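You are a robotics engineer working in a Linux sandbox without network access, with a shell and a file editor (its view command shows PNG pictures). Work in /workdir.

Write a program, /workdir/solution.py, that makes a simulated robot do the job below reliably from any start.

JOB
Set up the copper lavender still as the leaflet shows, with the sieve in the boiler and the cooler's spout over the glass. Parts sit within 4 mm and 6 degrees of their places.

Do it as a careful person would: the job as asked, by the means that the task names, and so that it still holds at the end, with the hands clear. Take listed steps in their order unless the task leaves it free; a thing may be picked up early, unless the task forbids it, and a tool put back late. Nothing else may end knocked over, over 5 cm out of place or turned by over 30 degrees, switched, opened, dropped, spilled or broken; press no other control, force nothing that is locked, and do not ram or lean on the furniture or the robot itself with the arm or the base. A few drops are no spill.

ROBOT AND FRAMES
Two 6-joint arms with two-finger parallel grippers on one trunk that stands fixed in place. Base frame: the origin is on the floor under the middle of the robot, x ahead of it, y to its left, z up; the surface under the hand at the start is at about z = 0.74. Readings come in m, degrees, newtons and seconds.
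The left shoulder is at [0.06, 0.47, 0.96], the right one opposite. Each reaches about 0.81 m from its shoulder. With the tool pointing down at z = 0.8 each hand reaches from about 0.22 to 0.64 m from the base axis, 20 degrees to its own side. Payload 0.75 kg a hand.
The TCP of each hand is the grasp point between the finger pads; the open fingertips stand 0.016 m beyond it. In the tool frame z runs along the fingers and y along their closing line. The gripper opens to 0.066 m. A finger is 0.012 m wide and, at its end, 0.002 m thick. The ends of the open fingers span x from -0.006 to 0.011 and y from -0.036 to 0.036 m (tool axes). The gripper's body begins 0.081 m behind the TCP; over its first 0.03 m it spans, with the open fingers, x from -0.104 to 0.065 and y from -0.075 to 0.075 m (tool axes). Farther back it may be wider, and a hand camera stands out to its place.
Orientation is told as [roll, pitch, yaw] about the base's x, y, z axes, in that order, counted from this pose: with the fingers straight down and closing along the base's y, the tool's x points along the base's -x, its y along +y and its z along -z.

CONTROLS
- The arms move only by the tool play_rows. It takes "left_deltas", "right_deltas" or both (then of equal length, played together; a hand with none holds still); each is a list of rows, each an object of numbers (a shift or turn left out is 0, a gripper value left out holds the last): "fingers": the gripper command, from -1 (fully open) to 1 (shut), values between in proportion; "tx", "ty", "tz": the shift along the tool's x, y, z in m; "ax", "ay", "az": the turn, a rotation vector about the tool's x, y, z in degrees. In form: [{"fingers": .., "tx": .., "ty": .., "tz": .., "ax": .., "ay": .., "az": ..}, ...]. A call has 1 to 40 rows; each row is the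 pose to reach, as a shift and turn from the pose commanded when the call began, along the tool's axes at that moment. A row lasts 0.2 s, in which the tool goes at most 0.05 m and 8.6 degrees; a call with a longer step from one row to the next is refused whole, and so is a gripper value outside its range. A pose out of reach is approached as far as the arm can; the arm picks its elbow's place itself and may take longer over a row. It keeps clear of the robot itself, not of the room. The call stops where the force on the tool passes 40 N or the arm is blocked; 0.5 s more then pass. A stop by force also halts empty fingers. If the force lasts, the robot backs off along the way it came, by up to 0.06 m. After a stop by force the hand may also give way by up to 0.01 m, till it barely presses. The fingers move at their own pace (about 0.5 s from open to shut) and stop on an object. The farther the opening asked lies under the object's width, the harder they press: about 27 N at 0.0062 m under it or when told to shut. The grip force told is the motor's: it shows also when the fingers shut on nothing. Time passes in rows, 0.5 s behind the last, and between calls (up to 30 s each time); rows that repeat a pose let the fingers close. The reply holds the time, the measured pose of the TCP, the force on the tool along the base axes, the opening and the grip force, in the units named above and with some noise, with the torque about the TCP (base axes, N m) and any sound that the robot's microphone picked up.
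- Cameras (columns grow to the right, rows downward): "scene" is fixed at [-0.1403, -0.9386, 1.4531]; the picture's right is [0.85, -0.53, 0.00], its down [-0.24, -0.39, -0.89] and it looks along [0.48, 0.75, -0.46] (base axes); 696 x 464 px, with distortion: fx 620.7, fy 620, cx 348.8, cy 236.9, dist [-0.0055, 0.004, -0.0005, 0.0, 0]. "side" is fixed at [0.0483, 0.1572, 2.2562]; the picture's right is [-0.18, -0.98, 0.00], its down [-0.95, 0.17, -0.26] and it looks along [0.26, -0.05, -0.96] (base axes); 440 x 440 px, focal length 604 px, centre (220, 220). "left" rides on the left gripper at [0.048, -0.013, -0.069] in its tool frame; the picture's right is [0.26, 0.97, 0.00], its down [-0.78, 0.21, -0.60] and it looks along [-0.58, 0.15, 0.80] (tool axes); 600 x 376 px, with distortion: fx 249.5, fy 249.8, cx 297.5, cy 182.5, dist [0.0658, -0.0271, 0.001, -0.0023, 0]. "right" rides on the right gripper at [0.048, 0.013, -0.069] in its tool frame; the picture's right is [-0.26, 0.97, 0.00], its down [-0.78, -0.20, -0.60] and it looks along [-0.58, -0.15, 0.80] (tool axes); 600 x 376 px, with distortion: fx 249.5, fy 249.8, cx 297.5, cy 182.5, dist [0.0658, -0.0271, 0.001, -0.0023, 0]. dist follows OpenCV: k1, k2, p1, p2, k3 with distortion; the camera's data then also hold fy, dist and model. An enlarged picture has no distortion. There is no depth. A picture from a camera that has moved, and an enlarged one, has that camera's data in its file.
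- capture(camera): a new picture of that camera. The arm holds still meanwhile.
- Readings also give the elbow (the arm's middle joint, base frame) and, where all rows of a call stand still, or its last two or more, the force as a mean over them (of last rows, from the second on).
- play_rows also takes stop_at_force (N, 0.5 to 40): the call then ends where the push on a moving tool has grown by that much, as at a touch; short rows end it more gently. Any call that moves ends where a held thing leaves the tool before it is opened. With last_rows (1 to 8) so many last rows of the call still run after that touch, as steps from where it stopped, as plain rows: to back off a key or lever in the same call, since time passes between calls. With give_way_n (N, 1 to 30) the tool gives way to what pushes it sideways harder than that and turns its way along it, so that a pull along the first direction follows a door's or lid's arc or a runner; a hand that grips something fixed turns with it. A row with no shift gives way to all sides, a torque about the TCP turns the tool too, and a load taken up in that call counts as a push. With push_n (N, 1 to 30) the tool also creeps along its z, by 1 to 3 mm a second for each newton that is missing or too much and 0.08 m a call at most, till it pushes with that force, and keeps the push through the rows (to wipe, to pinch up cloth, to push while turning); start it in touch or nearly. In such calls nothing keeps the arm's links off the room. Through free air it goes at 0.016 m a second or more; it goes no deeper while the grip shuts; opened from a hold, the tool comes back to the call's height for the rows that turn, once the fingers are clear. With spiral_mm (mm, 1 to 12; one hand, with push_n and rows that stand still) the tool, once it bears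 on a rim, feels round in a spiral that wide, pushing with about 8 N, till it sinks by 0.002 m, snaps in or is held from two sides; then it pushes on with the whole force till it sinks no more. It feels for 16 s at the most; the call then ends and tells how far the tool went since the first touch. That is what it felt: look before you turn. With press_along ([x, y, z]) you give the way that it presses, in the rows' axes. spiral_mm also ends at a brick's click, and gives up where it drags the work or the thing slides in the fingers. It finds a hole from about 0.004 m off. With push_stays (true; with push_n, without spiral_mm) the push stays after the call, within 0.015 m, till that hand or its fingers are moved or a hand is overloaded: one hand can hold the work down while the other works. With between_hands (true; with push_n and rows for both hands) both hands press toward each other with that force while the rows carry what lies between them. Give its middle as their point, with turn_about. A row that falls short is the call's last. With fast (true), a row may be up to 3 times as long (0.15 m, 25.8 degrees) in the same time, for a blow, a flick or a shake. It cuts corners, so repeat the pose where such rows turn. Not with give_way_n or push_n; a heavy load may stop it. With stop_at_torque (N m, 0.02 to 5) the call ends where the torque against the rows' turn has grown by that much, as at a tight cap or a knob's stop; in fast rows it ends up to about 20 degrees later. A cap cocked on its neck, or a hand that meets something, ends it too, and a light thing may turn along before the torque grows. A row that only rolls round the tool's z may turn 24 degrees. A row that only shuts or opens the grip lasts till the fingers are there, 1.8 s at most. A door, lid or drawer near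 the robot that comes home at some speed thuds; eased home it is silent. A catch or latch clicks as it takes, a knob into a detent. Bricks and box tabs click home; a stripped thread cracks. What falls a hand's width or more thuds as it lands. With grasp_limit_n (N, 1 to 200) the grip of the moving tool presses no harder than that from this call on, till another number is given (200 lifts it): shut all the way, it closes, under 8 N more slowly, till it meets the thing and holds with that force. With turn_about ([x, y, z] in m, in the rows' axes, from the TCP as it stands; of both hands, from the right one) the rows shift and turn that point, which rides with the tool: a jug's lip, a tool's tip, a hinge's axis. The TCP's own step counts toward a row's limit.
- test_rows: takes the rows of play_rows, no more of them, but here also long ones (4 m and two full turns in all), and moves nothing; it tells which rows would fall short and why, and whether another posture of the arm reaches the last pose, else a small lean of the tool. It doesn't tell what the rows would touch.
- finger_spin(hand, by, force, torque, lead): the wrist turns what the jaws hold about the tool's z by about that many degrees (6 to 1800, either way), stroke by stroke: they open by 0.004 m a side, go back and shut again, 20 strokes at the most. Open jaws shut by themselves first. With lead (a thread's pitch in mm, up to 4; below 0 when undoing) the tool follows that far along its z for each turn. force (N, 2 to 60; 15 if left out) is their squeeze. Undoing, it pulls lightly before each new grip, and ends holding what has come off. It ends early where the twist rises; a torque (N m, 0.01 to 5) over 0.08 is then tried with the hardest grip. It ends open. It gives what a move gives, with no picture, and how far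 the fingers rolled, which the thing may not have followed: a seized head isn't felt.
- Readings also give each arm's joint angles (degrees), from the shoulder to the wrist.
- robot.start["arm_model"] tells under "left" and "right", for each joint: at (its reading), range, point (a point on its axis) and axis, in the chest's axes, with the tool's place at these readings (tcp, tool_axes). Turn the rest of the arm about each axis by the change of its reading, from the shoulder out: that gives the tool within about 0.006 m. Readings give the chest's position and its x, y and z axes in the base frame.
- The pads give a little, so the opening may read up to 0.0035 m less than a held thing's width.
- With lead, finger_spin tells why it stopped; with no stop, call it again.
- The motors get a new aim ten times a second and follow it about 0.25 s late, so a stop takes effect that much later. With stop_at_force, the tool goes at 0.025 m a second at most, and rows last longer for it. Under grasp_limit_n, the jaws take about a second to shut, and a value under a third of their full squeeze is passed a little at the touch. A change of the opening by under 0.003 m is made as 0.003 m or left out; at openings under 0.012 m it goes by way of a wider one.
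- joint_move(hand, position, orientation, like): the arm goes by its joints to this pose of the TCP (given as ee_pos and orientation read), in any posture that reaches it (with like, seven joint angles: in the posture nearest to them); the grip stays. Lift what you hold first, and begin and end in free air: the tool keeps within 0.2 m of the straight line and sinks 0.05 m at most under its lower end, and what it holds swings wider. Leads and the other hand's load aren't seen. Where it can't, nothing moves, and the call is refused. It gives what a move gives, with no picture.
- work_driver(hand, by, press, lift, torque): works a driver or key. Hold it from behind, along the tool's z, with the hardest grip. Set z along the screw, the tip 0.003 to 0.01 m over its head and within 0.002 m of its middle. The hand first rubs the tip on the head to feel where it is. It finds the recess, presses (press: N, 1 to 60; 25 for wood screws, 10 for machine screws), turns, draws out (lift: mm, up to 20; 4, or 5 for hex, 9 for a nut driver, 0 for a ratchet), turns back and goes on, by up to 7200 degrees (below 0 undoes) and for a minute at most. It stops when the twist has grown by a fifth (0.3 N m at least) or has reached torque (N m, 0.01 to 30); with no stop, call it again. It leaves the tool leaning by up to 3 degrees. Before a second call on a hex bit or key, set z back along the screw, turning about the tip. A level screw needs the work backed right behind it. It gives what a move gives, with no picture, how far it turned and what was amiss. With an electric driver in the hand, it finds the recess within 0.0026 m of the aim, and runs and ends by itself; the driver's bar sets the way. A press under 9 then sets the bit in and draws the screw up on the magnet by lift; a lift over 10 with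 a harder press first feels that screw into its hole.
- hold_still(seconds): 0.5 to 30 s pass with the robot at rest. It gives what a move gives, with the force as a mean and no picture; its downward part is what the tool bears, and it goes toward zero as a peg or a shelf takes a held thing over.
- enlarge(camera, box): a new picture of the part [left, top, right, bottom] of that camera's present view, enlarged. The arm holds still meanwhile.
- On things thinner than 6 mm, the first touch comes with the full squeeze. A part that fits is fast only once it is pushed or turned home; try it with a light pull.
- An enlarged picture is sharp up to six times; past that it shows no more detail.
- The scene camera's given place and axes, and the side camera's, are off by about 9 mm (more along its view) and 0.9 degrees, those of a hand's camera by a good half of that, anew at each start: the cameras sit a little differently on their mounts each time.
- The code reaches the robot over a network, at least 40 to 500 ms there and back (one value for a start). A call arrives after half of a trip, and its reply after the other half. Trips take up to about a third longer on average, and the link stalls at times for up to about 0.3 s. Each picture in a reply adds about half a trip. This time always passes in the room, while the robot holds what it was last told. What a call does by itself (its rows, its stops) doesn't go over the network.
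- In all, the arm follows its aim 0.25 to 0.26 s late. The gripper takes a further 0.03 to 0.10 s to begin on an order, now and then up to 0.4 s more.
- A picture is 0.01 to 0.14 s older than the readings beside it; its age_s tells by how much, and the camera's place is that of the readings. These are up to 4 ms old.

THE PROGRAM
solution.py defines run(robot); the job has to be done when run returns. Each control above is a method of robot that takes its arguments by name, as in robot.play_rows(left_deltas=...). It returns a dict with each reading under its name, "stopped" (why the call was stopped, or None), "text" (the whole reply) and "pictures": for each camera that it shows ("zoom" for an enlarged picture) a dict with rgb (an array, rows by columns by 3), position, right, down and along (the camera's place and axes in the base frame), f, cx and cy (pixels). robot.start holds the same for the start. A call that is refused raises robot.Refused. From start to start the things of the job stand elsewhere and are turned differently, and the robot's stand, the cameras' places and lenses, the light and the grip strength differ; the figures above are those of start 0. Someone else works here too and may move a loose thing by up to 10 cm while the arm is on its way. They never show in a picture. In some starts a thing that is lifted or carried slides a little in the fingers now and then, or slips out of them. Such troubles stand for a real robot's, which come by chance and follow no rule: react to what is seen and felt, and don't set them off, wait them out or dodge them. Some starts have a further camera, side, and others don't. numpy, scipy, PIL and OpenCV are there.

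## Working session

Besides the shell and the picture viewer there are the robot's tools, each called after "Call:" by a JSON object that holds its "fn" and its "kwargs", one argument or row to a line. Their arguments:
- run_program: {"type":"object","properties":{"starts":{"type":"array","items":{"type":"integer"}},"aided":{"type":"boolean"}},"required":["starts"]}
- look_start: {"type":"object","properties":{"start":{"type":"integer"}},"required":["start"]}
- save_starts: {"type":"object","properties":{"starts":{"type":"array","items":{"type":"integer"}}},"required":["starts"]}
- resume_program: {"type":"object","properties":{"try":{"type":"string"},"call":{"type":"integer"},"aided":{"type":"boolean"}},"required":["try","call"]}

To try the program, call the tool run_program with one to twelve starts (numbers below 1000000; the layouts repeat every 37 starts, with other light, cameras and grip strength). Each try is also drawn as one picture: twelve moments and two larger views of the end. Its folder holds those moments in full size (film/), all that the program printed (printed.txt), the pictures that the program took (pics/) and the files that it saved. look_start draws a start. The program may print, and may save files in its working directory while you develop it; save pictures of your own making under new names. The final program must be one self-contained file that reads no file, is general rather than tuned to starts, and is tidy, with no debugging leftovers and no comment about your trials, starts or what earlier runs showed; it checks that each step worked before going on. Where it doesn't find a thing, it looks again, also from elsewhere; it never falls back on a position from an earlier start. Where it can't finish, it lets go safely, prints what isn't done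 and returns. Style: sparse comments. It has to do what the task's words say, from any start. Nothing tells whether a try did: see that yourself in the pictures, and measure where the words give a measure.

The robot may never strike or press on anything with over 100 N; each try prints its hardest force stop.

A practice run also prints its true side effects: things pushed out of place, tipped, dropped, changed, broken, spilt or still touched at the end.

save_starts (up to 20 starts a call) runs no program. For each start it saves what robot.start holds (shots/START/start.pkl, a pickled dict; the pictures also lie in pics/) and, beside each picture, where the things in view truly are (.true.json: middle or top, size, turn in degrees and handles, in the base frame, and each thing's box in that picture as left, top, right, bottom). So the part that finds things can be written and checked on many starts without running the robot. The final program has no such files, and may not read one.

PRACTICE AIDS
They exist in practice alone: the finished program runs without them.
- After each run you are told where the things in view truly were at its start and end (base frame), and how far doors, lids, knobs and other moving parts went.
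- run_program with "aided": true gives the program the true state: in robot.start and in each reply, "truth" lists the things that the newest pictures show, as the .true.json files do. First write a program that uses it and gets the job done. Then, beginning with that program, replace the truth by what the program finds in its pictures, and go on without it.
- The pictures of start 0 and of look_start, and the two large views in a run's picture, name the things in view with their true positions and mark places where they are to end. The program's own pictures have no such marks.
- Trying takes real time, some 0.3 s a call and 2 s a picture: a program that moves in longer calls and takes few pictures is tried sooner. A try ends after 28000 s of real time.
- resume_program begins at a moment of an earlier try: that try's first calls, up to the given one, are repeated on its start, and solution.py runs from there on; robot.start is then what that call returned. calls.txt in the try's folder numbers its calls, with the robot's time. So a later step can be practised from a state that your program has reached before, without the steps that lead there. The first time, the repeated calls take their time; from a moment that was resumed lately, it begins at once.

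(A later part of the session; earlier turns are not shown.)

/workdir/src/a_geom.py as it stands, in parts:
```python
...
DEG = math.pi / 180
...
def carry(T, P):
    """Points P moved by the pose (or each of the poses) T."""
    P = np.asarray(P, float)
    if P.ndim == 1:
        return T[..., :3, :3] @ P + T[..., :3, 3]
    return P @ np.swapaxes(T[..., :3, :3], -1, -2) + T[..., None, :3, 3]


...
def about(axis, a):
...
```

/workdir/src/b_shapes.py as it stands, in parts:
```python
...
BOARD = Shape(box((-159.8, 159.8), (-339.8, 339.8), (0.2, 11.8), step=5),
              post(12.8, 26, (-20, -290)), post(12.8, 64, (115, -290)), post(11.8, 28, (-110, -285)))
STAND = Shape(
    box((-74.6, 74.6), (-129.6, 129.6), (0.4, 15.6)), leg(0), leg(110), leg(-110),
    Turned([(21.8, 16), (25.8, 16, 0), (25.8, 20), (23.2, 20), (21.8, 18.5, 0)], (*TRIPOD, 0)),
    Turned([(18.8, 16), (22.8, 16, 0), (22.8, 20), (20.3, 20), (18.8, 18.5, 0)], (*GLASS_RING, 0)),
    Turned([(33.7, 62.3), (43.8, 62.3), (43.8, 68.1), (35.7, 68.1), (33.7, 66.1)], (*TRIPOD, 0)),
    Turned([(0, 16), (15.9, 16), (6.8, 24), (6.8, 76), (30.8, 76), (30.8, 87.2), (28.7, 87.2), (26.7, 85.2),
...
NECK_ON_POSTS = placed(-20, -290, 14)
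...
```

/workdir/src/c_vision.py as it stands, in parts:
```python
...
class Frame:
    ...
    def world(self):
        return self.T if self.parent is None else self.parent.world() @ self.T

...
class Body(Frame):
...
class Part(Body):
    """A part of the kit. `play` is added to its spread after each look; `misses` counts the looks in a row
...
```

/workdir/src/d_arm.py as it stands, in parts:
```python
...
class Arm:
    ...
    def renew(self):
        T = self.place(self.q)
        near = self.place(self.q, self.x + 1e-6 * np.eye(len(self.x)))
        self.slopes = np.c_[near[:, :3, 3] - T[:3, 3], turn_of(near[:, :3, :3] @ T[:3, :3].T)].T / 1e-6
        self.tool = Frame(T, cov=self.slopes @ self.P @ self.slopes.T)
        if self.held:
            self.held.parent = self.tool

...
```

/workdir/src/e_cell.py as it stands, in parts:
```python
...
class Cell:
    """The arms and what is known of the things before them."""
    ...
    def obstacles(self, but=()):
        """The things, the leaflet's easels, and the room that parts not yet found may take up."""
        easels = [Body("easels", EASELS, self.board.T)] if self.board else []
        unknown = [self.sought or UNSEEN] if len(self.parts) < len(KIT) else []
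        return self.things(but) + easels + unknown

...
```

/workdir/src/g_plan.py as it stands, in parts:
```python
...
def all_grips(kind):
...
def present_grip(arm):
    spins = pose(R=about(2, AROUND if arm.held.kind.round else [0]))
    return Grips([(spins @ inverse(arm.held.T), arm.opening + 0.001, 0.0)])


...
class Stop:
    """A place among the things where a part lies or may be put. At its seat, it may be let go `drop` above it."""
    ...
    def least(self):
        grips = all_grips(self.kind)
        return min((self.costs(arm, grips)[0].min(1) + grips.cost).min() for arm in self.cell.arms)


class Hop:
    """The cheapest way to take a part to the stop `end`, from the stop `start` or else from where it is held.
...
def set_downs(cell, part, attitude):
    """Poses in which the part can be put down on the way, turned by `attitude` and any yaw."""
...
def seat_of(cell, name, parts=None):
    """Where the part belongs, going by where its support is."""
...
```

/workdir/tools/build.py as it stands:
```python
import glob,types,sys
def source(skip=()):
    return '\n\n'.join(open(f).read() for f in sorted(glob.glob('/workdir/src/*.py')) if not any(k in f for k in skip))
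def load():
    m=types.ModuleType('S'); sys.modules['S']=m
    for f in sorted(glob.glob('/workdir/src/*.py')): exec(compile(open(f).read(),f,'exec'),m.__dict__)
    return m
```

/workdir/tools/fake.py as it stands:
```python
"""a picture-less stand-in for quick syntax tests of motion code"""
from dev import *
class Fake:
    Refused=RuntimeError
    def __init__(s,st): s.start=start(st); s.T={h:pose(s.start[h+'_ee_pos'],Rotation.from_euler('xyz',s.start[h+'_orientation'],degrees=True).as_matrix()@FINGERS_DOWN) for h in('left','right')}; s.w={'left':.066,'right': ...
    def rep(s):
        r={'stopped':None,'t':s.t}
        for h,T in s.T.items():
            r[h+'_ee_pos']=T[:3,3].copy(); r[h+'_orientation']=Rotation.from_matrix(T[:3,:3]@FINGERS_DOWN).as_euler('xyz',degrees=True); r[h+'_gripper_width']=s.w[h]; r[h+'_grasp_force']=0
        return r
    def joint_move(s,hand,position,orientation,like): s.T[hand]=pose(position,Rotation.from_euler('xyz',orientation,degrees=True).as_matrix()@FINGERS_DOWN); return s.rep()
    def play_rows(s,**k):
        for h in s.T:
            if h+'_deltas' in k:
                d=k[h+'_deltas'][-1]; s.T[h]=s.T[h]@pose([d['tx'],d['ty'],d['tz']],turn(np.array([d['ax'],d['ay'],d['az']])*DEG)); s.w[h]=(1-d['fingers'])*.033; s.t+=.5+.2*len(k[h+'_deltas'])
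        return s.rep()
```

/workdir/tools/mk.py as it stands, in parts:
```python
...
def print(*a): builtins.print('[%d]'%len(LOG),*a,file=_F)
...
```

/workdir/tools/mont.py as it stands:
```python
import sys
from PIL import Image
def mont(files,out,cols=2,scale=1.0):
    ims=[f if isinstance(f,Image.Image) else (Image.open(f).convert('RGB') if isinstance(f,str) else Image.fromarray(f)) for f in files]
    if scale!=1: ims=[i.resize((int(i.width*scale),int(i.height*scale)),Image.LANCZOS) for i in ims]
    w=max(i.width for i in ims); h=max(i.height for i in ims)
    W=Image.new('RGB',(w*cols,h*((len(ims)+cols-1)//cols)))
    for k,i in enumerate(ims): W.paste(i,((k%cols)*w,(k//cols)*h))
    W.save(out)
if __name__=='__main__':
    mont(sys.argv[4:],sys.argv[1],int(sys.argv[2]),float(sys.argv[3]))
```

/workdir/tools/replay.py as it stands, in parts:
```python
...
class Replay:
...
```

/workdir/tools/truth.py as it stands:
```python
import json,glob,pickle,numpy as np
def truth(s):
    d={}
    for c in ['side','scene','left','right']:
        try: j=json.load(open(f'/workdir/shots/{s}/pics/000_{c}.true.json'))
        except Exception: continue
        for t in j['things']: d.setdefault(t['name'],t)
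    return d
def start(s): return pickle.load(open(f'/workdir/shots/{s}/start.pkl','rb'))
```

```bash
cd /workdir/tools; export OMP_NUM_THREADS=1 OPENBLAS_NUM_THREADS=1; cat dev.py | head -30; cat mk.py; cat > ld.py <<'E'
from replay import *
import S
def load(r,s,i):
    st=pickle.load(open(f'/workdir/tools/states/{r}_{s}_{i}.pkl','rb'))
    f=open('/workdir/runs/%03d_start%d/log.pkl'%(r,s),'rb'); L=[pickle.load(f)]
    c=Cell(Replay(L))
    c.board=Body('board',BOARD,st['board']); c.stand=Body('stand',STAND,st['stand'])
    for n,(T,se) in st['parts'].items(): c.parts[n]=Part(n,T); c.parts[n].seated=se
    c.busy=c.arms[st['busy']]
    if st['held']: c.busy.held=c.parts[st['held']]
    for a,(x,q,m,o,sb) in zip(c.arms,st['arms']): a.x=x; a.q=q; a.mount.T=m; a.opening=o; a.setbacks=sb; a.renew()
    return c,c.parts[st['name']],st['args']
E
cat > o7.py <<'E'
from ld import *
for i in (631,660):
    c,p,a=load(25,418,i)
    print(i,p.world().round(3),a)
    now,every=c.obstacles([p]),all_grips(p.kind)
    held=c.busy.held is p
    here=None if held else Stop(c,p,p.T,now)
    arms,grips=([c.busy],present_grip(c.busy)) if held else (c.arms,every)
    seat=Stop(c,p,seat_of(c,p.name),now,True)
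    print('least',seat.least(), 'here', here and here.least(),'direct',Hop(arms,grips,here,seat).total)
    posts=Stop(c,p,c.board.T@NECK_ON_POSTS,now); posts.onward=Hop(c.arms,every,posts,seat).total
    print('posts onward',posts.onward,Hop(arms,grips,here,posts).total)
    for side in (1,-1):
        for T in set_downs(c,p,about(0,side*math.pi/2)):
            st=Stop(c,p,T,now); 
            print(side,carry(T,p.shape.centre).round(2),'%4.0f'%(math.atan2(T[1,0],T[0,0])/DEG),'to %.1f'%Hop(arms,grips,here,st).total,'seat %.1f posts %.1f'%(Hop(c.arms,every,st,seat).total,Hop(c.arms,every,st,posts).total))
E
time python o7.py
```

```text
import sys,pickle,time,glob,os
sys.path.insert(0,'/workdir/tools')
import build; S=build.load()
from S import *
from truth import truth,start
from mont import mont
np.set_printoptions(precision=4,suppress=True,linewidth=170)
def overlay(view,edges,scale=2,crop=None,label=None):
    im=cv2.resize(view.rgb,None,fx=scale,fy=scale,interpolation=cv2.INTER_CUBIC)
    for e in edges:
        if e.view is not view or not e.count: continue
        for uv,s in zip(e.uv,e.support()):
            c=(0,255,0) if s>0.35 else ((0,255,255) if s>0.12 else (0,0,255))
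            cv2.circle(im,tuple(np.round(((uv+0.5)*scale-0.5)*16).astype(int)),14,c,-1,cv2.LINE_AA,4)
    if crop is not None:
        uv=np.concatenate([e.uv for e in edges if e.view is view and e.count and (crop is True or e.body is crop)])
        c=(uv.max(0)+uv.min(0))/2*scale; h=(uv.max(0)-uv.min(0)).max()*scale*0.56+6
        im=cv2.warpAffine(im,np.array([[2*h/440,0,c[0]-h],[0,2*h/440,c[1]-h]]),(440,440),flags=cv2.INTER_LINEAR|cv2.WARP_INVERSE_MAP)
    if label: cv2.putText(im,label,(4,16),0,0.5,(0,0,0),3); cv2.putText(im,label,(4,16),0,0.5,(255,255,255),1)
    return im
def ray(view,uv):
    xy=cv2.undistortPoints(np.array([[uv]],float),np.array([[view.f[0],0,view.c[0]],[0,view.f[1],view.c[1]],[0,0,1]]),view.dist)[0,0]
    W=view.frame.world(); return W[:3,3],unit(W[:3,:3]@np.r_[xy,1])
def on_z(view,uv,z):
    o,d=ray(view,uv); return o+d*(z-o[2])/d[2]
def tri(*pairs):
    A=np.zeros((3,3));b=np.zeros(3)
    for v,uv in pairs:
        o,d=ray(v,uv); M=np.eye(3)-np.outer(d,d); A+=M; b+=M@o
    return np.linalg.solve(A,b)
import sys; sys.path.insert(0,'/workdir/tools')
import build
REC='''
import pickle, time
class _Log:
    n=0; f=open('log.pkl','wb'); t=0
    def append(s,x): s.n+=1; pickle.dump(x,s.f); s.f.flush(); s.t=x[2].get('t',s.t)
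    def __len__(s): return s.n
LOG=_Log()
class Rec:
    def __init__(s,r): s.r=r; s.start=r.start; s.Refused=r.Refused; LOG.append(('start',{},r.start))
    def __getattr__(s,n):
        def f(**k):
            try: out=getattr(s.r,n)(**k)
            except s.Refused as e: LOG.append((n,k,{'refused':str(e)})); raise
            LOG.append((n,k,out)); return out
        return f
import builtins
_F=open('dbg.txt','w',buffering=1)
def print(*a): builtins.print('[%d]'%len(LOG),*a,file=_F)
np.set_printoptions(precision=4,suppress=True,linewidth=200)

'''
if __name__=='__main__':
    open('/workdir/solution.py','w').write(build.source()+REC+open(sys.argv[1]).read())
631 [[ 0.994  0.022  0.104  0.569]
 [-0.103 -0.053  0.993 -0.484]
 [ 0.027 -0.998 -0.051  0.748]
 [ 0.     0.     0.     1.   ]] (False,)
least 0.2779677052711422 here 9.259427005921271 direct inf
posts onward 4.056642650632556 37.321367368479585
1 [ 0.35 -0.47  0.75]    0 to inf seat 11.0 posts inf
1 [ 0.35 -0.47  0.75]   60 to inf seat 11.4 posts 33.2
1 [ 0.35 -0.47  0.75]  120 to inf seat 12.0 posts 33.7
1 [ 0.35 -0.47  0.75]  180 to inf seat 11.3 posts 34.5
1 [ 0.35 -0.47  0.75] -120 to inf seat 10.7 posts inf
1 [ 0.35 -0.47  0.75]  -60 to inf seat 10.7 posts inf
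1 [ 0.45 -0.47  0.75]    0 to inf seat 10.8 posts 33.0
1 [ 0.45 -0.47  0.75]   60 to inf seat 11.3 posts 33.1
1 [ 0.45 -0.47  0.75]  120 to inf seat 12.1 posts 33.8
1 [ 0.45 -0.47  0.75]  180 to inf seat 11.2 posts inf
1 [ 0.45 -0.47  0.75] -120 to inf seat 10.4 posts 34.5
1 [ 0.45 -0.47  0.75]  -60 to inf seat 9.9 posts 36.1
1 [0.44 0.43 0.75]    0 to inf seat 12.7 posts inf
1 [0.44 0.43 0.75]   60 to inf seat 13.2 posts inf
1 [0.44 0.43 0.75]  120 to inf seat 12.3 posts inf
1 [0.44 0.43 0.75]  180 to inf seat 11.6 posts inf
1 [0.44 0.43 0.75] -120 to inf seat 11.8 posts inf
1 [0.44 0.43 0.75]  -60 to inf seat 12.0 posts inf
1 [ 0.51 -0.47  0.75]    0 to inf seat 10.7 posts 32.7
1 [ 0.51 -0.47  0.75]   60 to inf seat 11.2 posts 33.2
1 [ 0.51 -0.47  0.75]  120 to inf seat 12.2 posts inf
1 [ 0.51 -0.47  0.75]  180 to inf seat 11.2 posts inf
1 [ 0.51 -0.47  0.75] -120 to inf seat 10.3 posts 35.0
1 [ 0.51 -0.47  0.75]  -60 to inf seat 9.8 posts 34.0
1 [0.52 0.41 0.75]    0 to inf seat 12.8 posts inf
1 [0.52 0.41 0.75]   60 to inf seat 13.1 posts inf
1 [0.52 0.41 0.75]  120 to inf seat 12.1 posts inf
1 [0.52 0.41 0.75]  180 to inf seat 11.5 posts inf
1 [0.52 0.41 0.75] -120 to inf seat 11.4 posts inf
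1 [0.52 0.41 0.75]  -60 to inf seat 11.9 posts inf
1 [ 0.57 -0.53  0.75]    0 to inf seat 10.7 posts 32.5
1 [ 0.57 -0.53  0.75]   60 to inf seat 11.3 posts inf
1 [ 0.57 -0.53  0.75]  120 to inf seat 12.3 posts inf
1 [ 0.57 -0.53  0.75]  180 to inf seat 11.0 posts 36.0
1 [ 0.57 -0.53  0.75] -120 to inf seat 10.2 posts 35.1
1 [ 0.57 -0.53  0.75]  -60 to inf seat 9.7 posts 33.1
-1 [ 0.35 -0.47  0.75]    0 to 20.9 seat inf posts 26.0
-1 [ 0.35 -0.47  0.75]   60 to 21.6 seat inf posts 27.1
-1 [ 0.35 -0.47  0.75]  120 to 22.5 seat inf posts 27.3
-1 [ 0.35 -0.47  0.75]  180 to 24.9 seat inf posts 28.1
-1 [ 0.35 -0.47  0.75] -120 to 21.7 seat inf posts 28.4
-1 [ 0.35 -0.47  0.75]  -60 to 21.0 seat inf posts 27.8
-1 [ 0.45 -0.47  0.75]    0 to 20.7 seat inf posts 25.7
-1 [ 0.45 -0.47  0.75]   60 to 21.1 seat inf posts 26.4
-1 [ 0.45 -0.47  0.75]  120 to 22.1 seat inf posts 26.9
-1 [ 0.45 -0.47  0.75]  180 to 24.8 seat inf posts 27.9
-1 [ 0.45 -0.47  0.75] -120 to 21.5 seat inf posts 28.4
-1 [ 0.45 -0.47  0.75]  -60 to 20.8 seat inf posts 27.4
-1 [0.44 0.43 0.75]    0 to inf seat inf posts inf
-1 [0.44 0.43 0.75]   60 to inf seat inf posts inf
-1 [0.44 0.43 0.75]  120 to inf seat inf posts inf
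-1 [0.44 0.43 0.75]  180 to inf seat inf posts inf
-1 [0.44 0.43 0.75] -120 to inf seat inf posts inf
-1 [0.44 0.43 0.75]  -60 to inf seat inf posts inf
-1 [ 0.51 -0.47  0.75]    0 to 20.6 seat inf posts 25.6
-1 [ 0.51 -0.47  0.75]   60 to 21.0 seat inf posts 25.7
-1 [ 0.51 -0.47  0.75]  120 to 22.0 seat inf posts 26.8
-1 [ 0.51 -0.47  0.75]  180 to 24.7 seat inf posts 27.8
-1 [ 0.51 -0.47  0.75] -120 to 21.4 seat inf posts 28.5
-1 [ 0.51 -0.47  0.75]  -60 to 20.8 seat inf posts 27.2
-1 [0.52 0.41 0.75]    0 to inf seat inf posts inf
-1 [0.52 0.41 0.75]   60 to inf seat inf posts inf
-1 [0.52 0.41 0.75]  120 to inf seat inf posts inf
-1 [0.52 0.41 0.75]  180 to inf seat inf posts inf
-1 [0.52 0.41 0.75] -120 to inf seat inf posts inf
-1 [0.52 0.41 0.75]  -60 to inf seat inf posts inf
-1 [ 0.57 -0.53  0.75]    0 to 20.6 seat inf posts 25.5
-1 [ 0.57 -0.53  0.75]   60 to 21.1 seat inf posts 25.5
-1 [ 0.57 -0.53  0.75]  120 to 22.1 seat inf posts 26.9
-1 [ 0.57 -0.53  0.75]  180 to 24.5 seat inf posts 27.9
-1 [ 0.57 -0.53  0.75] -120 to 21.3 seat inf posts 29.4
-1 [ 0.57 -0.53  0.75]  -60 to 20.7 seat inf posts 27.4
660 [[ 0.985  0.163  0.047  0.553]
 [-0.163  0.987 -0.013 -0.314]
 [-0.049  0.005  0.999  0.793]
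 [ 0.     0.     0.     1.   ]] (False, 0.0)
least 0.2809480438343383 here None direct inf
posts onward 4.043869186561845 inf
1 [ 0.35 -0.47  0.75]    0 to inf seat 11.0 posts inf
1 [ 0.35 -0.47  0.75]   60 to inf seat 11.4 posts 33.3
1 [ 0.35 -0.47  0.75]  120 to inf seat 12.0 posts 33.7
1 [ 0.35 -0.47  0.75]  180 to inf seat 11.3 posts 34.5
1 [ 0.35 -0.47  0.75] -120 to inf seat 10.7 posts inf
1 [ 0.35 -0.47  0.75]  -60 to inf seat 10.7 posts inf
1 [ 0.45 -0.53  0.75]    0 to inf seat 10.8 posts 32.9
1 [ 0.45 -0.53  0.75]   60 to inf seat 11.4 posts 33.3
1 [ 0.45 -0.53  0.75]  120 to inf seat 12.0 posts 34.0
1 [ 0.45 -0.53  0.75]  180 to inf seat 11.1 posts 34.4
1 [ 0.45 -0.53  0.75] -120 to inf seat 10.3 posts 34.5
1 [ 0.45 -0.53  0.75]  -60 to inf seat 9.9 posts 35.0
1 [ 0.45 -0.47  0.75]    0 to inf seat 10.7 posts 33.0
1 [ 0.45 -0.47  0.75]   60 to inf seat 11.2 posts 33.2
1 [ 0.45 -0.47  0.75]  120 to inf seat 12.1 posts 33.9
1 [ 0.45 -0.47  0.75]  180 to inf seat 11.2 posts inf
1 [ 0.45 -0.47  0.75] -120 to inf seat 10.4 posts 34.5
1 [ 0.45 -0.47  0.75]  -60 to inf seat 9.9 posts 36.1
1 [0.44 0.43 0.75]    0 to inf seat 12.7 posts inf
1 [0.44 0.43 0.75]   60 to inf seat 13.2 posts inf
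1 [0.44 0.43 0.75]  120 to inf seat 12.3 posts inf
1 [0.44 0.43 0.75]  180 to inf seat 11.6 posts inf
1 [0.44 0.43 0.75] -120 to inf seat 11.8 posts inf
1 [0.44 0.43 0.75]  -60 to inf seat 12.0 posts inf
1 [ 0.51 -0.47  0.75]    0 to inf seat 10.7 posts 32.8
1 [ 0.51 -0.47  0.75]   60 to inf seat 11.2 posts 33.2
1 [ 0.51 -0.47  0.75]  120 to inf seat 12.2 posts inf
1 [ 0.51 -0.47  0.75]  180 to inf seat 11.2 posts inf
1 [ 0.51 -0.47  0.75] -120 to inf seat 10.3 posts 35.1
1 [ 0.51 -0.47  0.75]  -60 to inf seat 9.8 posts 34.1
1 [0.52 0.41 0.75]    0 to inf seat 12.7 posts inf
1 [0.52 0.41 0.75]   60 to inf seat 13.0 posts inf
1 [0.52 0.41 0.75]  120 to inf seat 12.1 posts inf
1 [0.52 0.41 0.75]  180 to inf seat 11.5 posts inf
1 [0.52 0.41 0.75] -120 to inf seat 11.4 posts inf
1 [0.52 0.41 0.75]  -60 to inf seat 11.9 posts inf
-1 [ 0.35 -0.47  0.75]    0 to inf seat inf posts 26.2
-1 [ 0.35 -0.47  0.75]   60 to inf seat inf posts 27.1
-1 [ 0.35 -0.47  0.75]  120 to inf seat inf posts 27.3
-1 [ 0.35 -0.47  0.75]  180 to inf seat inf posts 28.1
-1 [ 0.35 -0.47  0.75] -120 to inf seat inf posts 28.4
-1 [ 0.35 -0.47  0.75]  -60 to inf seat inf posts 27.8
-1 [ 0.45 -0.53  0.75]    0 to inf seat inf posts 25.9
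-1 [ 0.45 -0.53  0.75]   60 to inf seat inf posts 26.5
-1 [ 0.45 -0.53  0.75]  120 to inf seat inf posts 27.0
-1 [ 0.45 -0.53  0.75]  180 to inf seat inf posts 28.1
-1 [ 0.45 -0.53  0.75] -120 to inf seat inf posts 28.3
-1 [ 0.45 -0.53  0.75]  -60 to inf seat inf posts 26.9
-1 [ 0.45 -0.47  0.75]    0 to inf seat inf posts 25.9
-1 [ 0.45 -0.47  0.75]   60 to inf seat inf posts 26.5
-1 [ 0.45 -0.47  0.75]  120 to inf seat inf posts 26.9
-1 [ 0.45 -0.47  0.75]  180 to inf seat inf posts 27.9
-1 [ 0.45 -0.47  0.75] -120 to inf seat inf posts 28.4
-1 [ 0.45 -0.47  0.75]  -60 to inf seat inf posts 27.6
-1 [0.44 0.43 0.75]    0 to inf seat inf posts inf
-1 [0.44 0.43 0.75]   60 to inf seat inf posts inf
-1 [0.44 0.43 0.75]  120 to inf seat inf posts inf
-1 [0.44 0.43 0.75]  180 to inf seat inf posts inf
-1 [0.44 0.43 0.75] -120 to inf seat inf posts inf
-1 [0.44 0.43 0.75]  -60 to inf seat inf posts inf
-1 [ 0.51 -0.47  0.75]    0 to inf seat inf posts 25.8
-1 [ 0.51 -0.47  0.75]   60 to inf seat inf posts 25.9
-1 [ 0.51 -0.47  0.75]  120 to inf seat inf posts 26.8
-1 [ 0.51 -0.47  0.75]  180 to inf seat inf posts 27.8
-1 [ 0.51 -0.47  0.75] -120 to inf seat inf posts 28.4
-1 [ 0.51 -0.47  0.75]  -60 to inf seat inf posts 27.4
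-1 [0.52 0.41 0.75]    0 to inf seat inf posts inf
-1 [0.52 0.41 0.75]   60 to inf seat inf posts inf
-1 [0.52 0.41 0.75]  120 to inf seat inf posts inf
-1 [0.52 0.41 0.75]  180 to inf seat inf posts inf
-1 [0.52 0.41 0.75] -120 to inf seat inf posts inf
-1 [0.52 0.41 0.75]  -60 to inf seat inf posts inf
real	0m21.883s
user	0m21.142s
sys	0m0.708s
```

```bash
cd /workdir/tools; cat mc2.py drops.py plant.py; cat ev.sh; grep -v observe ../runs/025_start410/dbg.txt | cut -c1-200 | sed -n 1,70p
```

```text
"""fixed set of dropped-part cases: python mc2.py make | python mc2.py shard n [names] [fails]"""
from mc import *
F='/workdir/view/cases.pkl'
def rebuild(s,n,T):
    c=true_cell(s)
    for m in KIT:
        if m==n: break
        c.parts[m].T=seat_of(c,m); c.parts[m].seated=True
    c.parts[n].T=T.copy(); return c
def why(c,n):
    p=c.parts[n]; a=Stop(c,p,p.T,c.obstacles([p])).least(); b=Stop(c,p,p.T,[c.board]).least()
    return 'pick %.1f, with nothing around %.1f'%(a,b)
if __name__=='__main__':
    if sys.argv[1]=='make':
        rng=np.random.default_rng(5); out=[]
        for it in range(30):
            for n in KIT:
                s=int(rng.integers(37)); c=case(s,n,rng)
                if c: out.append((s,n,c.parts[n].T))
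        pickle.dump(out,open(F,'wb')); print(len(out)); sys.exit()
    k,m=int(sys.argv[1]),int(sys.argv[2]); args=sys.argv[3:]
    ids=[int(a) for a in args if a.isdigit()]; names=[a for a in args if not a.isdigit()]
    todo=[(i,x) for i,x in enumerate(pickle.load(open(F,'rb'))) if (not ids or i in ids) and (not names or any(a in x[1] for a in names))]
    for i,(s,n,T) in todo[k::m]:
        c=rebuild(s,n,T); ctr=c.parts[n].centre(); t=time.time(); r=solve(c,n); t=time.time()-t; c.parts[n].T=T
        print('FAIL' if r is None else 'ok  ',n,i,'start',s,ctr.round(2),'rel',(ctr-c.stand.T[:3,3]).round(2)[:2],'axis',T[:3,2].round(1),why(c,n) if r is None else np.round(r,1),'%.0fs'%t,flush=True)
from replay import *
import re
for d in sorted(sum([glob.glob('/workdir/runs/%s_start*'%a) for a in sys.argv[1:]],[])):
    lines=open(d+'/dbg.txt').read().split('\n'); L=None
    for j,l in enumerate(lines):
        if 'left the tool' in l or 'slipped out' in l:
            L=L or read_log(d+'/log.pkl'); i=int(l[1:l.index(']')])-1
            h='left' if 'the left arm' in l else 'right'
            name=[x for x in lines[:j] if '=====' in x][-1].split('===== ')[1].rsplit(' ',1)[0].replace('aside','').strip()
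            was=[x for x in lines[:j] if 'found '+name in x][-1]
            nxt=[x for x in lines[j:] if 'found '+name in x or 'misfit '+name in x][:1]
            print(d[-11:],name,'at',L[i][2].get(h+'_ee_pos'),'| was',was.split(name)[1][5:40],'| then',nxt[0][:80] if nxt else None)
from fake import *
import S
def true_cell(s):
    """cell from the truth; leaning directions are guessed"""
    t=truth(s); c=Cell(Fake(s)); tb=t['lavender still board']['centre'] if 'lavender still board' in t else (t['swan neck']['centre'][0]-.0475,t['swan neck']['centre'][1]+.29)
    c.board=Body('board',BOARD,pose([tb[0],tb[1],.74])); c.stand=Body('stand',STAND,c.board.T@STAND_ON_BOARD)
    for n,k in KIT.items():
        if n=='swan neck': c.parts[n]=Part(n,c.board.T@NECK_ON_POSTS); continue
        if n not in t: c.parts[n]=Part(n,np.eye(4)); continue
        ctr=np.array(t[n]['centre']); tl=t[n]['tilt']*DEG; yaw=(t[n]['yaw']-90)*DEG
        if tl<.05: R=about(2,yaw)
        elif tl<1:
            q=ctr-c.board.T[:3,3]; out=-EX if q[0]<-.13 else EY*np.sign(q[1]); R=turn(np.cross(EZ,out)*tl)
        else: R=about(2,yaw+math.pi/2)@about(1,tl)
        p=Part(n,pose(ctr-R@k.shape.centre,R)); p.T[2,3]-=hovering(c,p); c.parts[n]=p
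    return c
def plan_all(s,names=None):
    c=true_cell(s)
    for n,p in c.parts.items():
        if (not names or any(x in n for x in names)) and hemmed_in(c,p):
            print(s,'HEMMED',n); p.T=plan(c,p,True).end.T
    for n in KIT:
        if c.parts[n].T[2,3]>0:
          for k in range(4):
            if names and not any(x in n for x in names): break
            p=c.parts[n]
            try: h=plan(c,p)
            except Trouble as e: print(s,'FAIL',e); break
            if h.end.is_seat: break
            p.T=h.end.T
        c.parts[n].T=seat_of(c,n); c.parts[n].seated=True
if __name__=='__main__':
    names=[a for a in sys.argv[1:] if not a.isdigit()]
    for s in [int(a) for a in sys.argv[1:] if a.isdigit()]:
        t=time.time(); S.print=lambda *a:print(s,*a[1:]); plan_all(s,names)
        if not names: print('%.1fs'%(time.time()-t))
for d in /workdir/runs/$1_start*; do echo "-- ${d##*start}: $(grep -v 'observe\|mount\|stand \[\|support\|let go\| down [a-z]\|witness\|closed\|misfit\|=====\|rival\|plan\|\] found\|is set up\|\] t ' $d/dbg.txt | sed 's/stopped: stopped in row.*left the tool.*/LOST/; s/ in the fingers//' | cut -c1-110 | head -${2:-12} | tr '\n' ';')"; done
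[10] right mount [-1.57  3.32  7.68 -0.2   0.21  0.6 ] 0.6550858293338021
[11] right stand [ 0.562 -0.114  0.754] [0.35 0.32 0.3 ]
[12] support 0.5965546778098344
[20] left mount [ 0.38 -7.35  2.89  0.53 -0.15 -0.26] 0.7219739583629083
[21] left stand [ 0.539 -0.12   0.755] [0.37 0.33 0.21]
[22] support 0.6093208666299011
[48] found boiler 0.60 [0.65  0.132 0.784] tilt 0 [-0.  0.  1.] 
[48] found cooler 0.55 [ 0.622 -0.325  0.788] tilt 0 [-0. -0.  1.] 
[48] found column 0.53 [0.531 0.078 0.775] tilt 0 [ 0. -0.  1.] 
[48] found thermometer 0.51 [ 0.405 -0.227  0.765] tilt 0 [ 0. -0.  1.] 
[48] found collecting glass 0.50 [ 0.402 -0.141  0.776] tilt 0 [0. 0. 1.] 
[48] found spirit burner 0.46 [ 0.362 -0.041  0.757] tilt 0 [ 0. -0.  1.] 
[48] unpropped sieve 0.33 [ 0.554 -0.321  0.779] [ 0.3 -0.4 -0.9]
[48] unpropped sieve 0.35 [ 0.553 -0.319  0.781] [ 0.3 -0.3 -0.9]
[48] found onion head 0.57 [0.509 0.309 0.762] tilt 120 [-0.1  0.9 -0.5] 
[48] found cooling coil 0.44 [ 0.547 -0.316  0.799] tilt 0 [0. 0. 1.] 
[48] found sieve 0.43 [0.373 0.073 0.765] tilt 25 [-0.4 -0.   0.9] 
[55] found spirit burner 0.51 [ 0.363 -0.041  0.757] tilt 0 [-0. -0.  1.] 
[55] ===== spirit burner  92.3
[55] plan spirit burner  right seat cost 5.7 width 5 tilts 25u 25u drop 0.0 [ 99. -20.] [47. -5.]
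[67] closed spirit burner 0.0034 32.7 [-0.7 -0.3 -0.1 -0.1  0.3 -0.2]
[71] the right arm stopped: stopped in row 17 (right hand): the held thing left the tool; the commanded pose is now the measured one
[79] found spirit burner 0.59 [ 0.585 -0.066  0.783] tilt 137 [ 0.4 -0.6 -0.7] 
[79] misfit spirit burner [  6.7 -17.7  -1.6 112.3  79.1   0. ] False
[79] ===== spirit burner  139.7
[79] no grip brings the spirit burner to its place
[86] found spirit burner 0.56 [ 0.585 -0.066  0.783] tilt 137 [ 0.4 -0.6 -0.7] 
[86] misfit spirit burner [  6.7 -17.6  -1.6 112.1  79.4   0. ] False
[86] ===== spirit burner  176.4
[86] no grip brings the spirit burner to its place
[93] found spirit burner 0.61 [ 0.585 -0.066  0.783] tilt 137 [ 0.4 -0.6 -0.7] 
[93] misfit spirit burner [  6.7 -17.7  -1.6 112.7  78.7   0. ] False
[93] ===== spirit burner  213.8
[93] no grip brings the spirit burner to its place
[100] found spirit burner 0.56 [ 0.585 -0.066  0.783] tilt 137 [ 0.4 -0.6 -0.7] 
[100] misfit spirit burner [  6.7 -17.6  -1.6 112.1  79.4   0. ] False
[100] ===== spirit burner  251.3
[100] no grip brings the spirit burner to its place
[107] found spirit burner 0.59 [ 0.585 -0.066  0.783] tilt 137 [ 0.4 -0.6 -0.7] 
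[107] misfit spirit burner [  6.7 -17.6  -1.6 112.8  78.5   0. ] False
[107] ===== spirit burner  286.4
[107] no grip brings the spirit burner to its place
[114] found spirit burner 0.54 [ 0.585 -0.066  0.783] tilt 137 [ 0.4 -0.6 -0.7] 
[114] misfit spirit burner [  6.7 -17.6  -1.6 112.2  79.3   0. ] False
[114] ===== spirit burner  323.2
[114] no grip brings the spirit burner to its place
[121] found spirit burner 0.60 [ 0.585 -0.066  0.783] tilt 137 [ 0.4 -0.6 -0.7] 
[121] misfit spirit burner [  6.7 -17.6  -1.6 112.8  78.5   0. ] False
[121] ===== spirit burner  357.7
[121] no grip brings the spirit burner to its place
[128] found spirit burner 0.56 [ 0.585 -0.066  0.783] tilt 137 [ 0.4 -0.6 -0.7] 
[128] misfit spirit burner [  6.7 -17.6  -1.6 112.1  79.4   0. ] False
[128] ===== spirit burner  393.9
[128] no grip brings the spirit burner to its place
[135] found spirit burner 0.59 [ 0.585 -0.066  0.783] tilt 137 [ 0.4 -0.6 -0.7] 
[135] misfit spirit burner [  6.7 -17.6  -1.6 112.5  78.7   0. ] False
[135] ===== spirit burner  428.3
[135] no grip brings the spirit burner to its place
[142] found spirit burner 0.55 [ 0.585 -0.066  0.783] tilt 137 [ 0.4 -0.6 -0.7] 
[142] misfit spirit burner [  6.7 -17.6  -1.6 112.3  79.2   0. ] False
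[142] ===== spirit burner  464.6
[142] no grip brings the spirit burner to its place
[149] found spirit burner 0.59 [ 0.585 -0.066  0.783] tilt 137 [ 0.4 -0.6 -0.7] 
[149] misfit spirit burner [  6.7 -17.6  -1.6 112.6  78.7   0. ] False
[149] ===== spirit burner  498.5
[149] no grip brings the spirit burner to its place
[156] found spirit burner 0.56 [ 0.585 -0.066  0.783] tilt 137 [ 0.4 -0.6 -0.7] 
[156] misfit spirit burner [  6.7 -17.6  -1.6 112.2  79.3   0. ] False
[156] ===== spirit burner  534.1
[156] no grip brings the spirit burner to its place
```

```bash
cd /workdir/tools; export OMP_NUM_THREADS=1 OPENBLAS_NUM_THREADS=1; cat mc.py; python replay.py 25 410 72 86 w; ls ../view/cases.pkl
```

```text
from plant import *
import collections
S.print=lambda *a:None
def stable(kind,rng):
    """a resting attitude: fall from a random turn to a stable face of the hull"""
    from scipy.spatial import ConvexHull
    P=kind.shape.skin(0.003); P=P[ConvexHull(P).vertices]-kind.balance
    d=unit(rng.standard_normal(3))
    for size in (0.15,0.08,0.04,0.02,0.01):
        for _ in range(25):
            D=unit(d+size*rng.standard_normal((30,3))); D[0]=d
            d=D[(P@D.T).max(0).argmin()]
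    if d[2]<-0.995: d=-EZ
    return about(2,rng.uniform(0,7))@swing(d,-EZ)
def case(s,n,rng):
    c=true_cell(s)
    for m in KIT:
        if m==n: break
        c.parts[m].T=seat_of(c,m); c.parts[m].seated=True
    for m in c.parts:
        if c.parts[m].T[2,3]<=0: return None
    p=c.parts[n]; a,b=p.centre(),seat_of(c,n)[:3,3]
    for _ in range(30):
        spot=a+(b-a)*rng.uniform(0,1)+rng.standard_normal(3)*0.06
        R=about(2,rng.uniform(0,7)) if rng.random()<0.3 and n not in('swan neck','thermometer') else stable(p.kind,rng)
        p.T=resting(c,p.shape,spot[None],R[None])[0]
        if gap(carry(p.T,p.shape.skin(0.006))[None],0,c.obstacles([p]))[0]>-0.0012: return c
def solve(c,n):
    p=c.parts[n]; cost=[]
    for k in range(5):
        try: h=plan(c,p)
        except Trouble as e: return None
        cost.append(h.total)
        if h.end.is_seat: return cost
        p.T=h.end.T
if __name__=='__main__':
    seed=int(sys.argv[1]); rng=np.random.default_rng(seed); out=[]
    for it in range(int(sys.argv[2])):
        for n in KIT:
            if len(sys.argv)>3 and not any(x in n for x in sys.argv[3:]): continue
            s=int(rng.integers(37)); c=case(s,n,rng)
            if c is None: continue
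            p=c.parts[n]; T=p.T.copy(); ctr=p.centre(); r=solve(c,n); out.append((s,n,T,r))
            if r is None: print('FAIL',s,n,'at',ctr.round(3),'rel stand',(ctr-c.stand.T[:3,3]).round(3)[:2],'axis',T[:3,2].round(1),flush=True)
    pickle.dump(out,open('/workdir/view/mc%d.pkl'%seed,'wb'))
    for n in KIT: print(n,sum(o[3] is None for o in out if o[1]==n),'of',sum(o[1]==n for o in out))
72 right 24 t 128.9 w 0.0 F 26.0 [-1.0, 0.4, -1.0]  []
75 right 21 t 134.2 w 0.0 F 25.9 [1.2, -0.5, 1.2]  []
76 left 24 t 139.7 w 0.066 F 0.1 [2.4, -1.5, 1.6]  []
79 left 24 t 166.6 w 0.066 F 0.0 [-0.8, 0.0, -0.9]  []
80 right 20 t 171.2 w 0.0 F 25.2 [-0.4, -0.2, -0.5]  []
83 right 21 t 176.4 w 0.0 F 25.6 [-0.3, 0.1, -0.1]  []
86 right 22 t 201.9 w 0.0 F 25.8 [-1.3, -0.9, 0.0]  []
../view/cases.pkl
```

View /workdir/view/a.png

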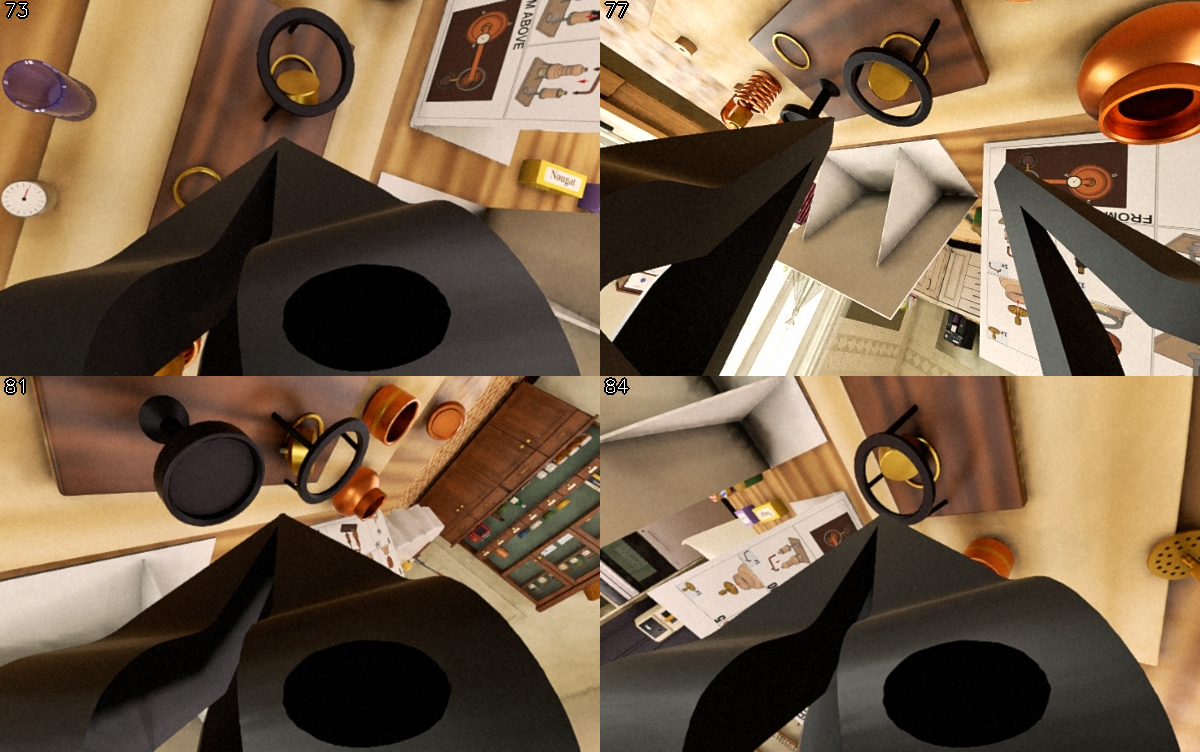

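```bash
cd /workdir/tools; export OMP_NUM_THREADS=1 OPENBLAS_NUM_THREADS=1; nproc; timeout 570 python mc2.py 0 1 > /tmp/mc_a.txt 2>&1; wc -l /tmp/mc_a.txt; grep FAIL /tmp/mc_a.txt
```

```text
1
78 /tmp/mc_a.txt
FAIL column 4 start 29 [0.7  0.01 0.78] rel [0.14 0.03] axis [-0.8  0.6  0. ] pick inf, with nothing around inf 20s
FAIL swan neck 8 start 3 [ 0.59 -0.19  0.78] rel [ 0.03 -0.07] axis [ 0.7  0.7 -0. ] pick 9.1, with nothing around 0.9 15s
FAIL thermometer 19 start 34 [ 0.58 -0.1   0.78] rel [-0.03  0.02] axis [ 0.4 -0.6  0.7] pick inf, with nothing around 0.2 25s
FAIL swan neck 28 start 28 [ 0.63 -0.19  0.76] rel [ 0.07 -0.17] axis [-0.7  0.7 -0. ] pick 16.9, with nothing around 10.9 14s
FAIL boiler 42 start 35 [0.73 0.12 0.79] rel [0.12 0.19] axis [ 0.2  0.9 -0.4] pick inf, with nothing around inf 5s
FAIL cooler 46 start 33 [ 0.68 -0.03  0.79] rel [ 0.12 -0.06] axis [0. 0. 1.] pick inf, with nothing around 4.7 26s
FAIL cooling coil 47 start 36 [ 0.67 -0.23  0.77] rel [ 0.11 -0.01] axis [-0.5  0.9 -0. ] pick inf, with nothing around 4.4 30s
FAIL thermometer 49 start 29 [0.53 0.02 0.78] rel [-0.03  0.04] axis [ 0.6  0.8 -0. ] pick inf, with nothing around 0.3 27s
FAIL boiler 52 start 7 [0.52 0.15 0.79] rel [-0.04  0.17] axis [ 0.6  0.7 -0.4] pick inf, with nothing around 0.7 5s
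FAIL column 54 start 22 [0.62 0.04 0.79] rel [0.06 0.01] axis [0. 0. 1.] pick inf, with nothing around 1.1 11s
FAIL sieve 63 start 24 [0.63 0.01 0.78] rel [0.07 0.03] axis [0. 0. 1.] pick inf, with nothing around 2.9 18s
FAIL column 64 start 16 [ 0.63 -0.12  0.79] rel [ 0.07 -0.  ] axis [-0. -0. -1.] pick inf, with nothing around 0.6 27s
```

```bash
cd /workdir/tools; export OMP_NUM_THREADS=1 OPENBLAS_NUM_THREADS=1; timeout 560 python drops.py 017 018 019 020 022 023 025 2>&1 | cut -c1-210
```

```text
Traceback (most recent call last):
  File "/workdir/tools/drops.py", line 7, in <module>
    L=L or read_log(d+'/log.pkl'); i=int(l[1:l.index(']')])-1
           ~~~~~~~~^^^^^^^^^^^^^^
  File "/workdir/tools/replay.py", line 4, in read_log
    out=[]; f=open(glob.glob(f'/workdir/runs/*{run}/log.pkl')[-1] if not os.path.exists(run) else run,'rb')
                   ~~~~~~~~~~~~~~~~~~~~~~~~~~~~~~~~~~~~~~~~~~^^^^
IndexError: list index out of range
```

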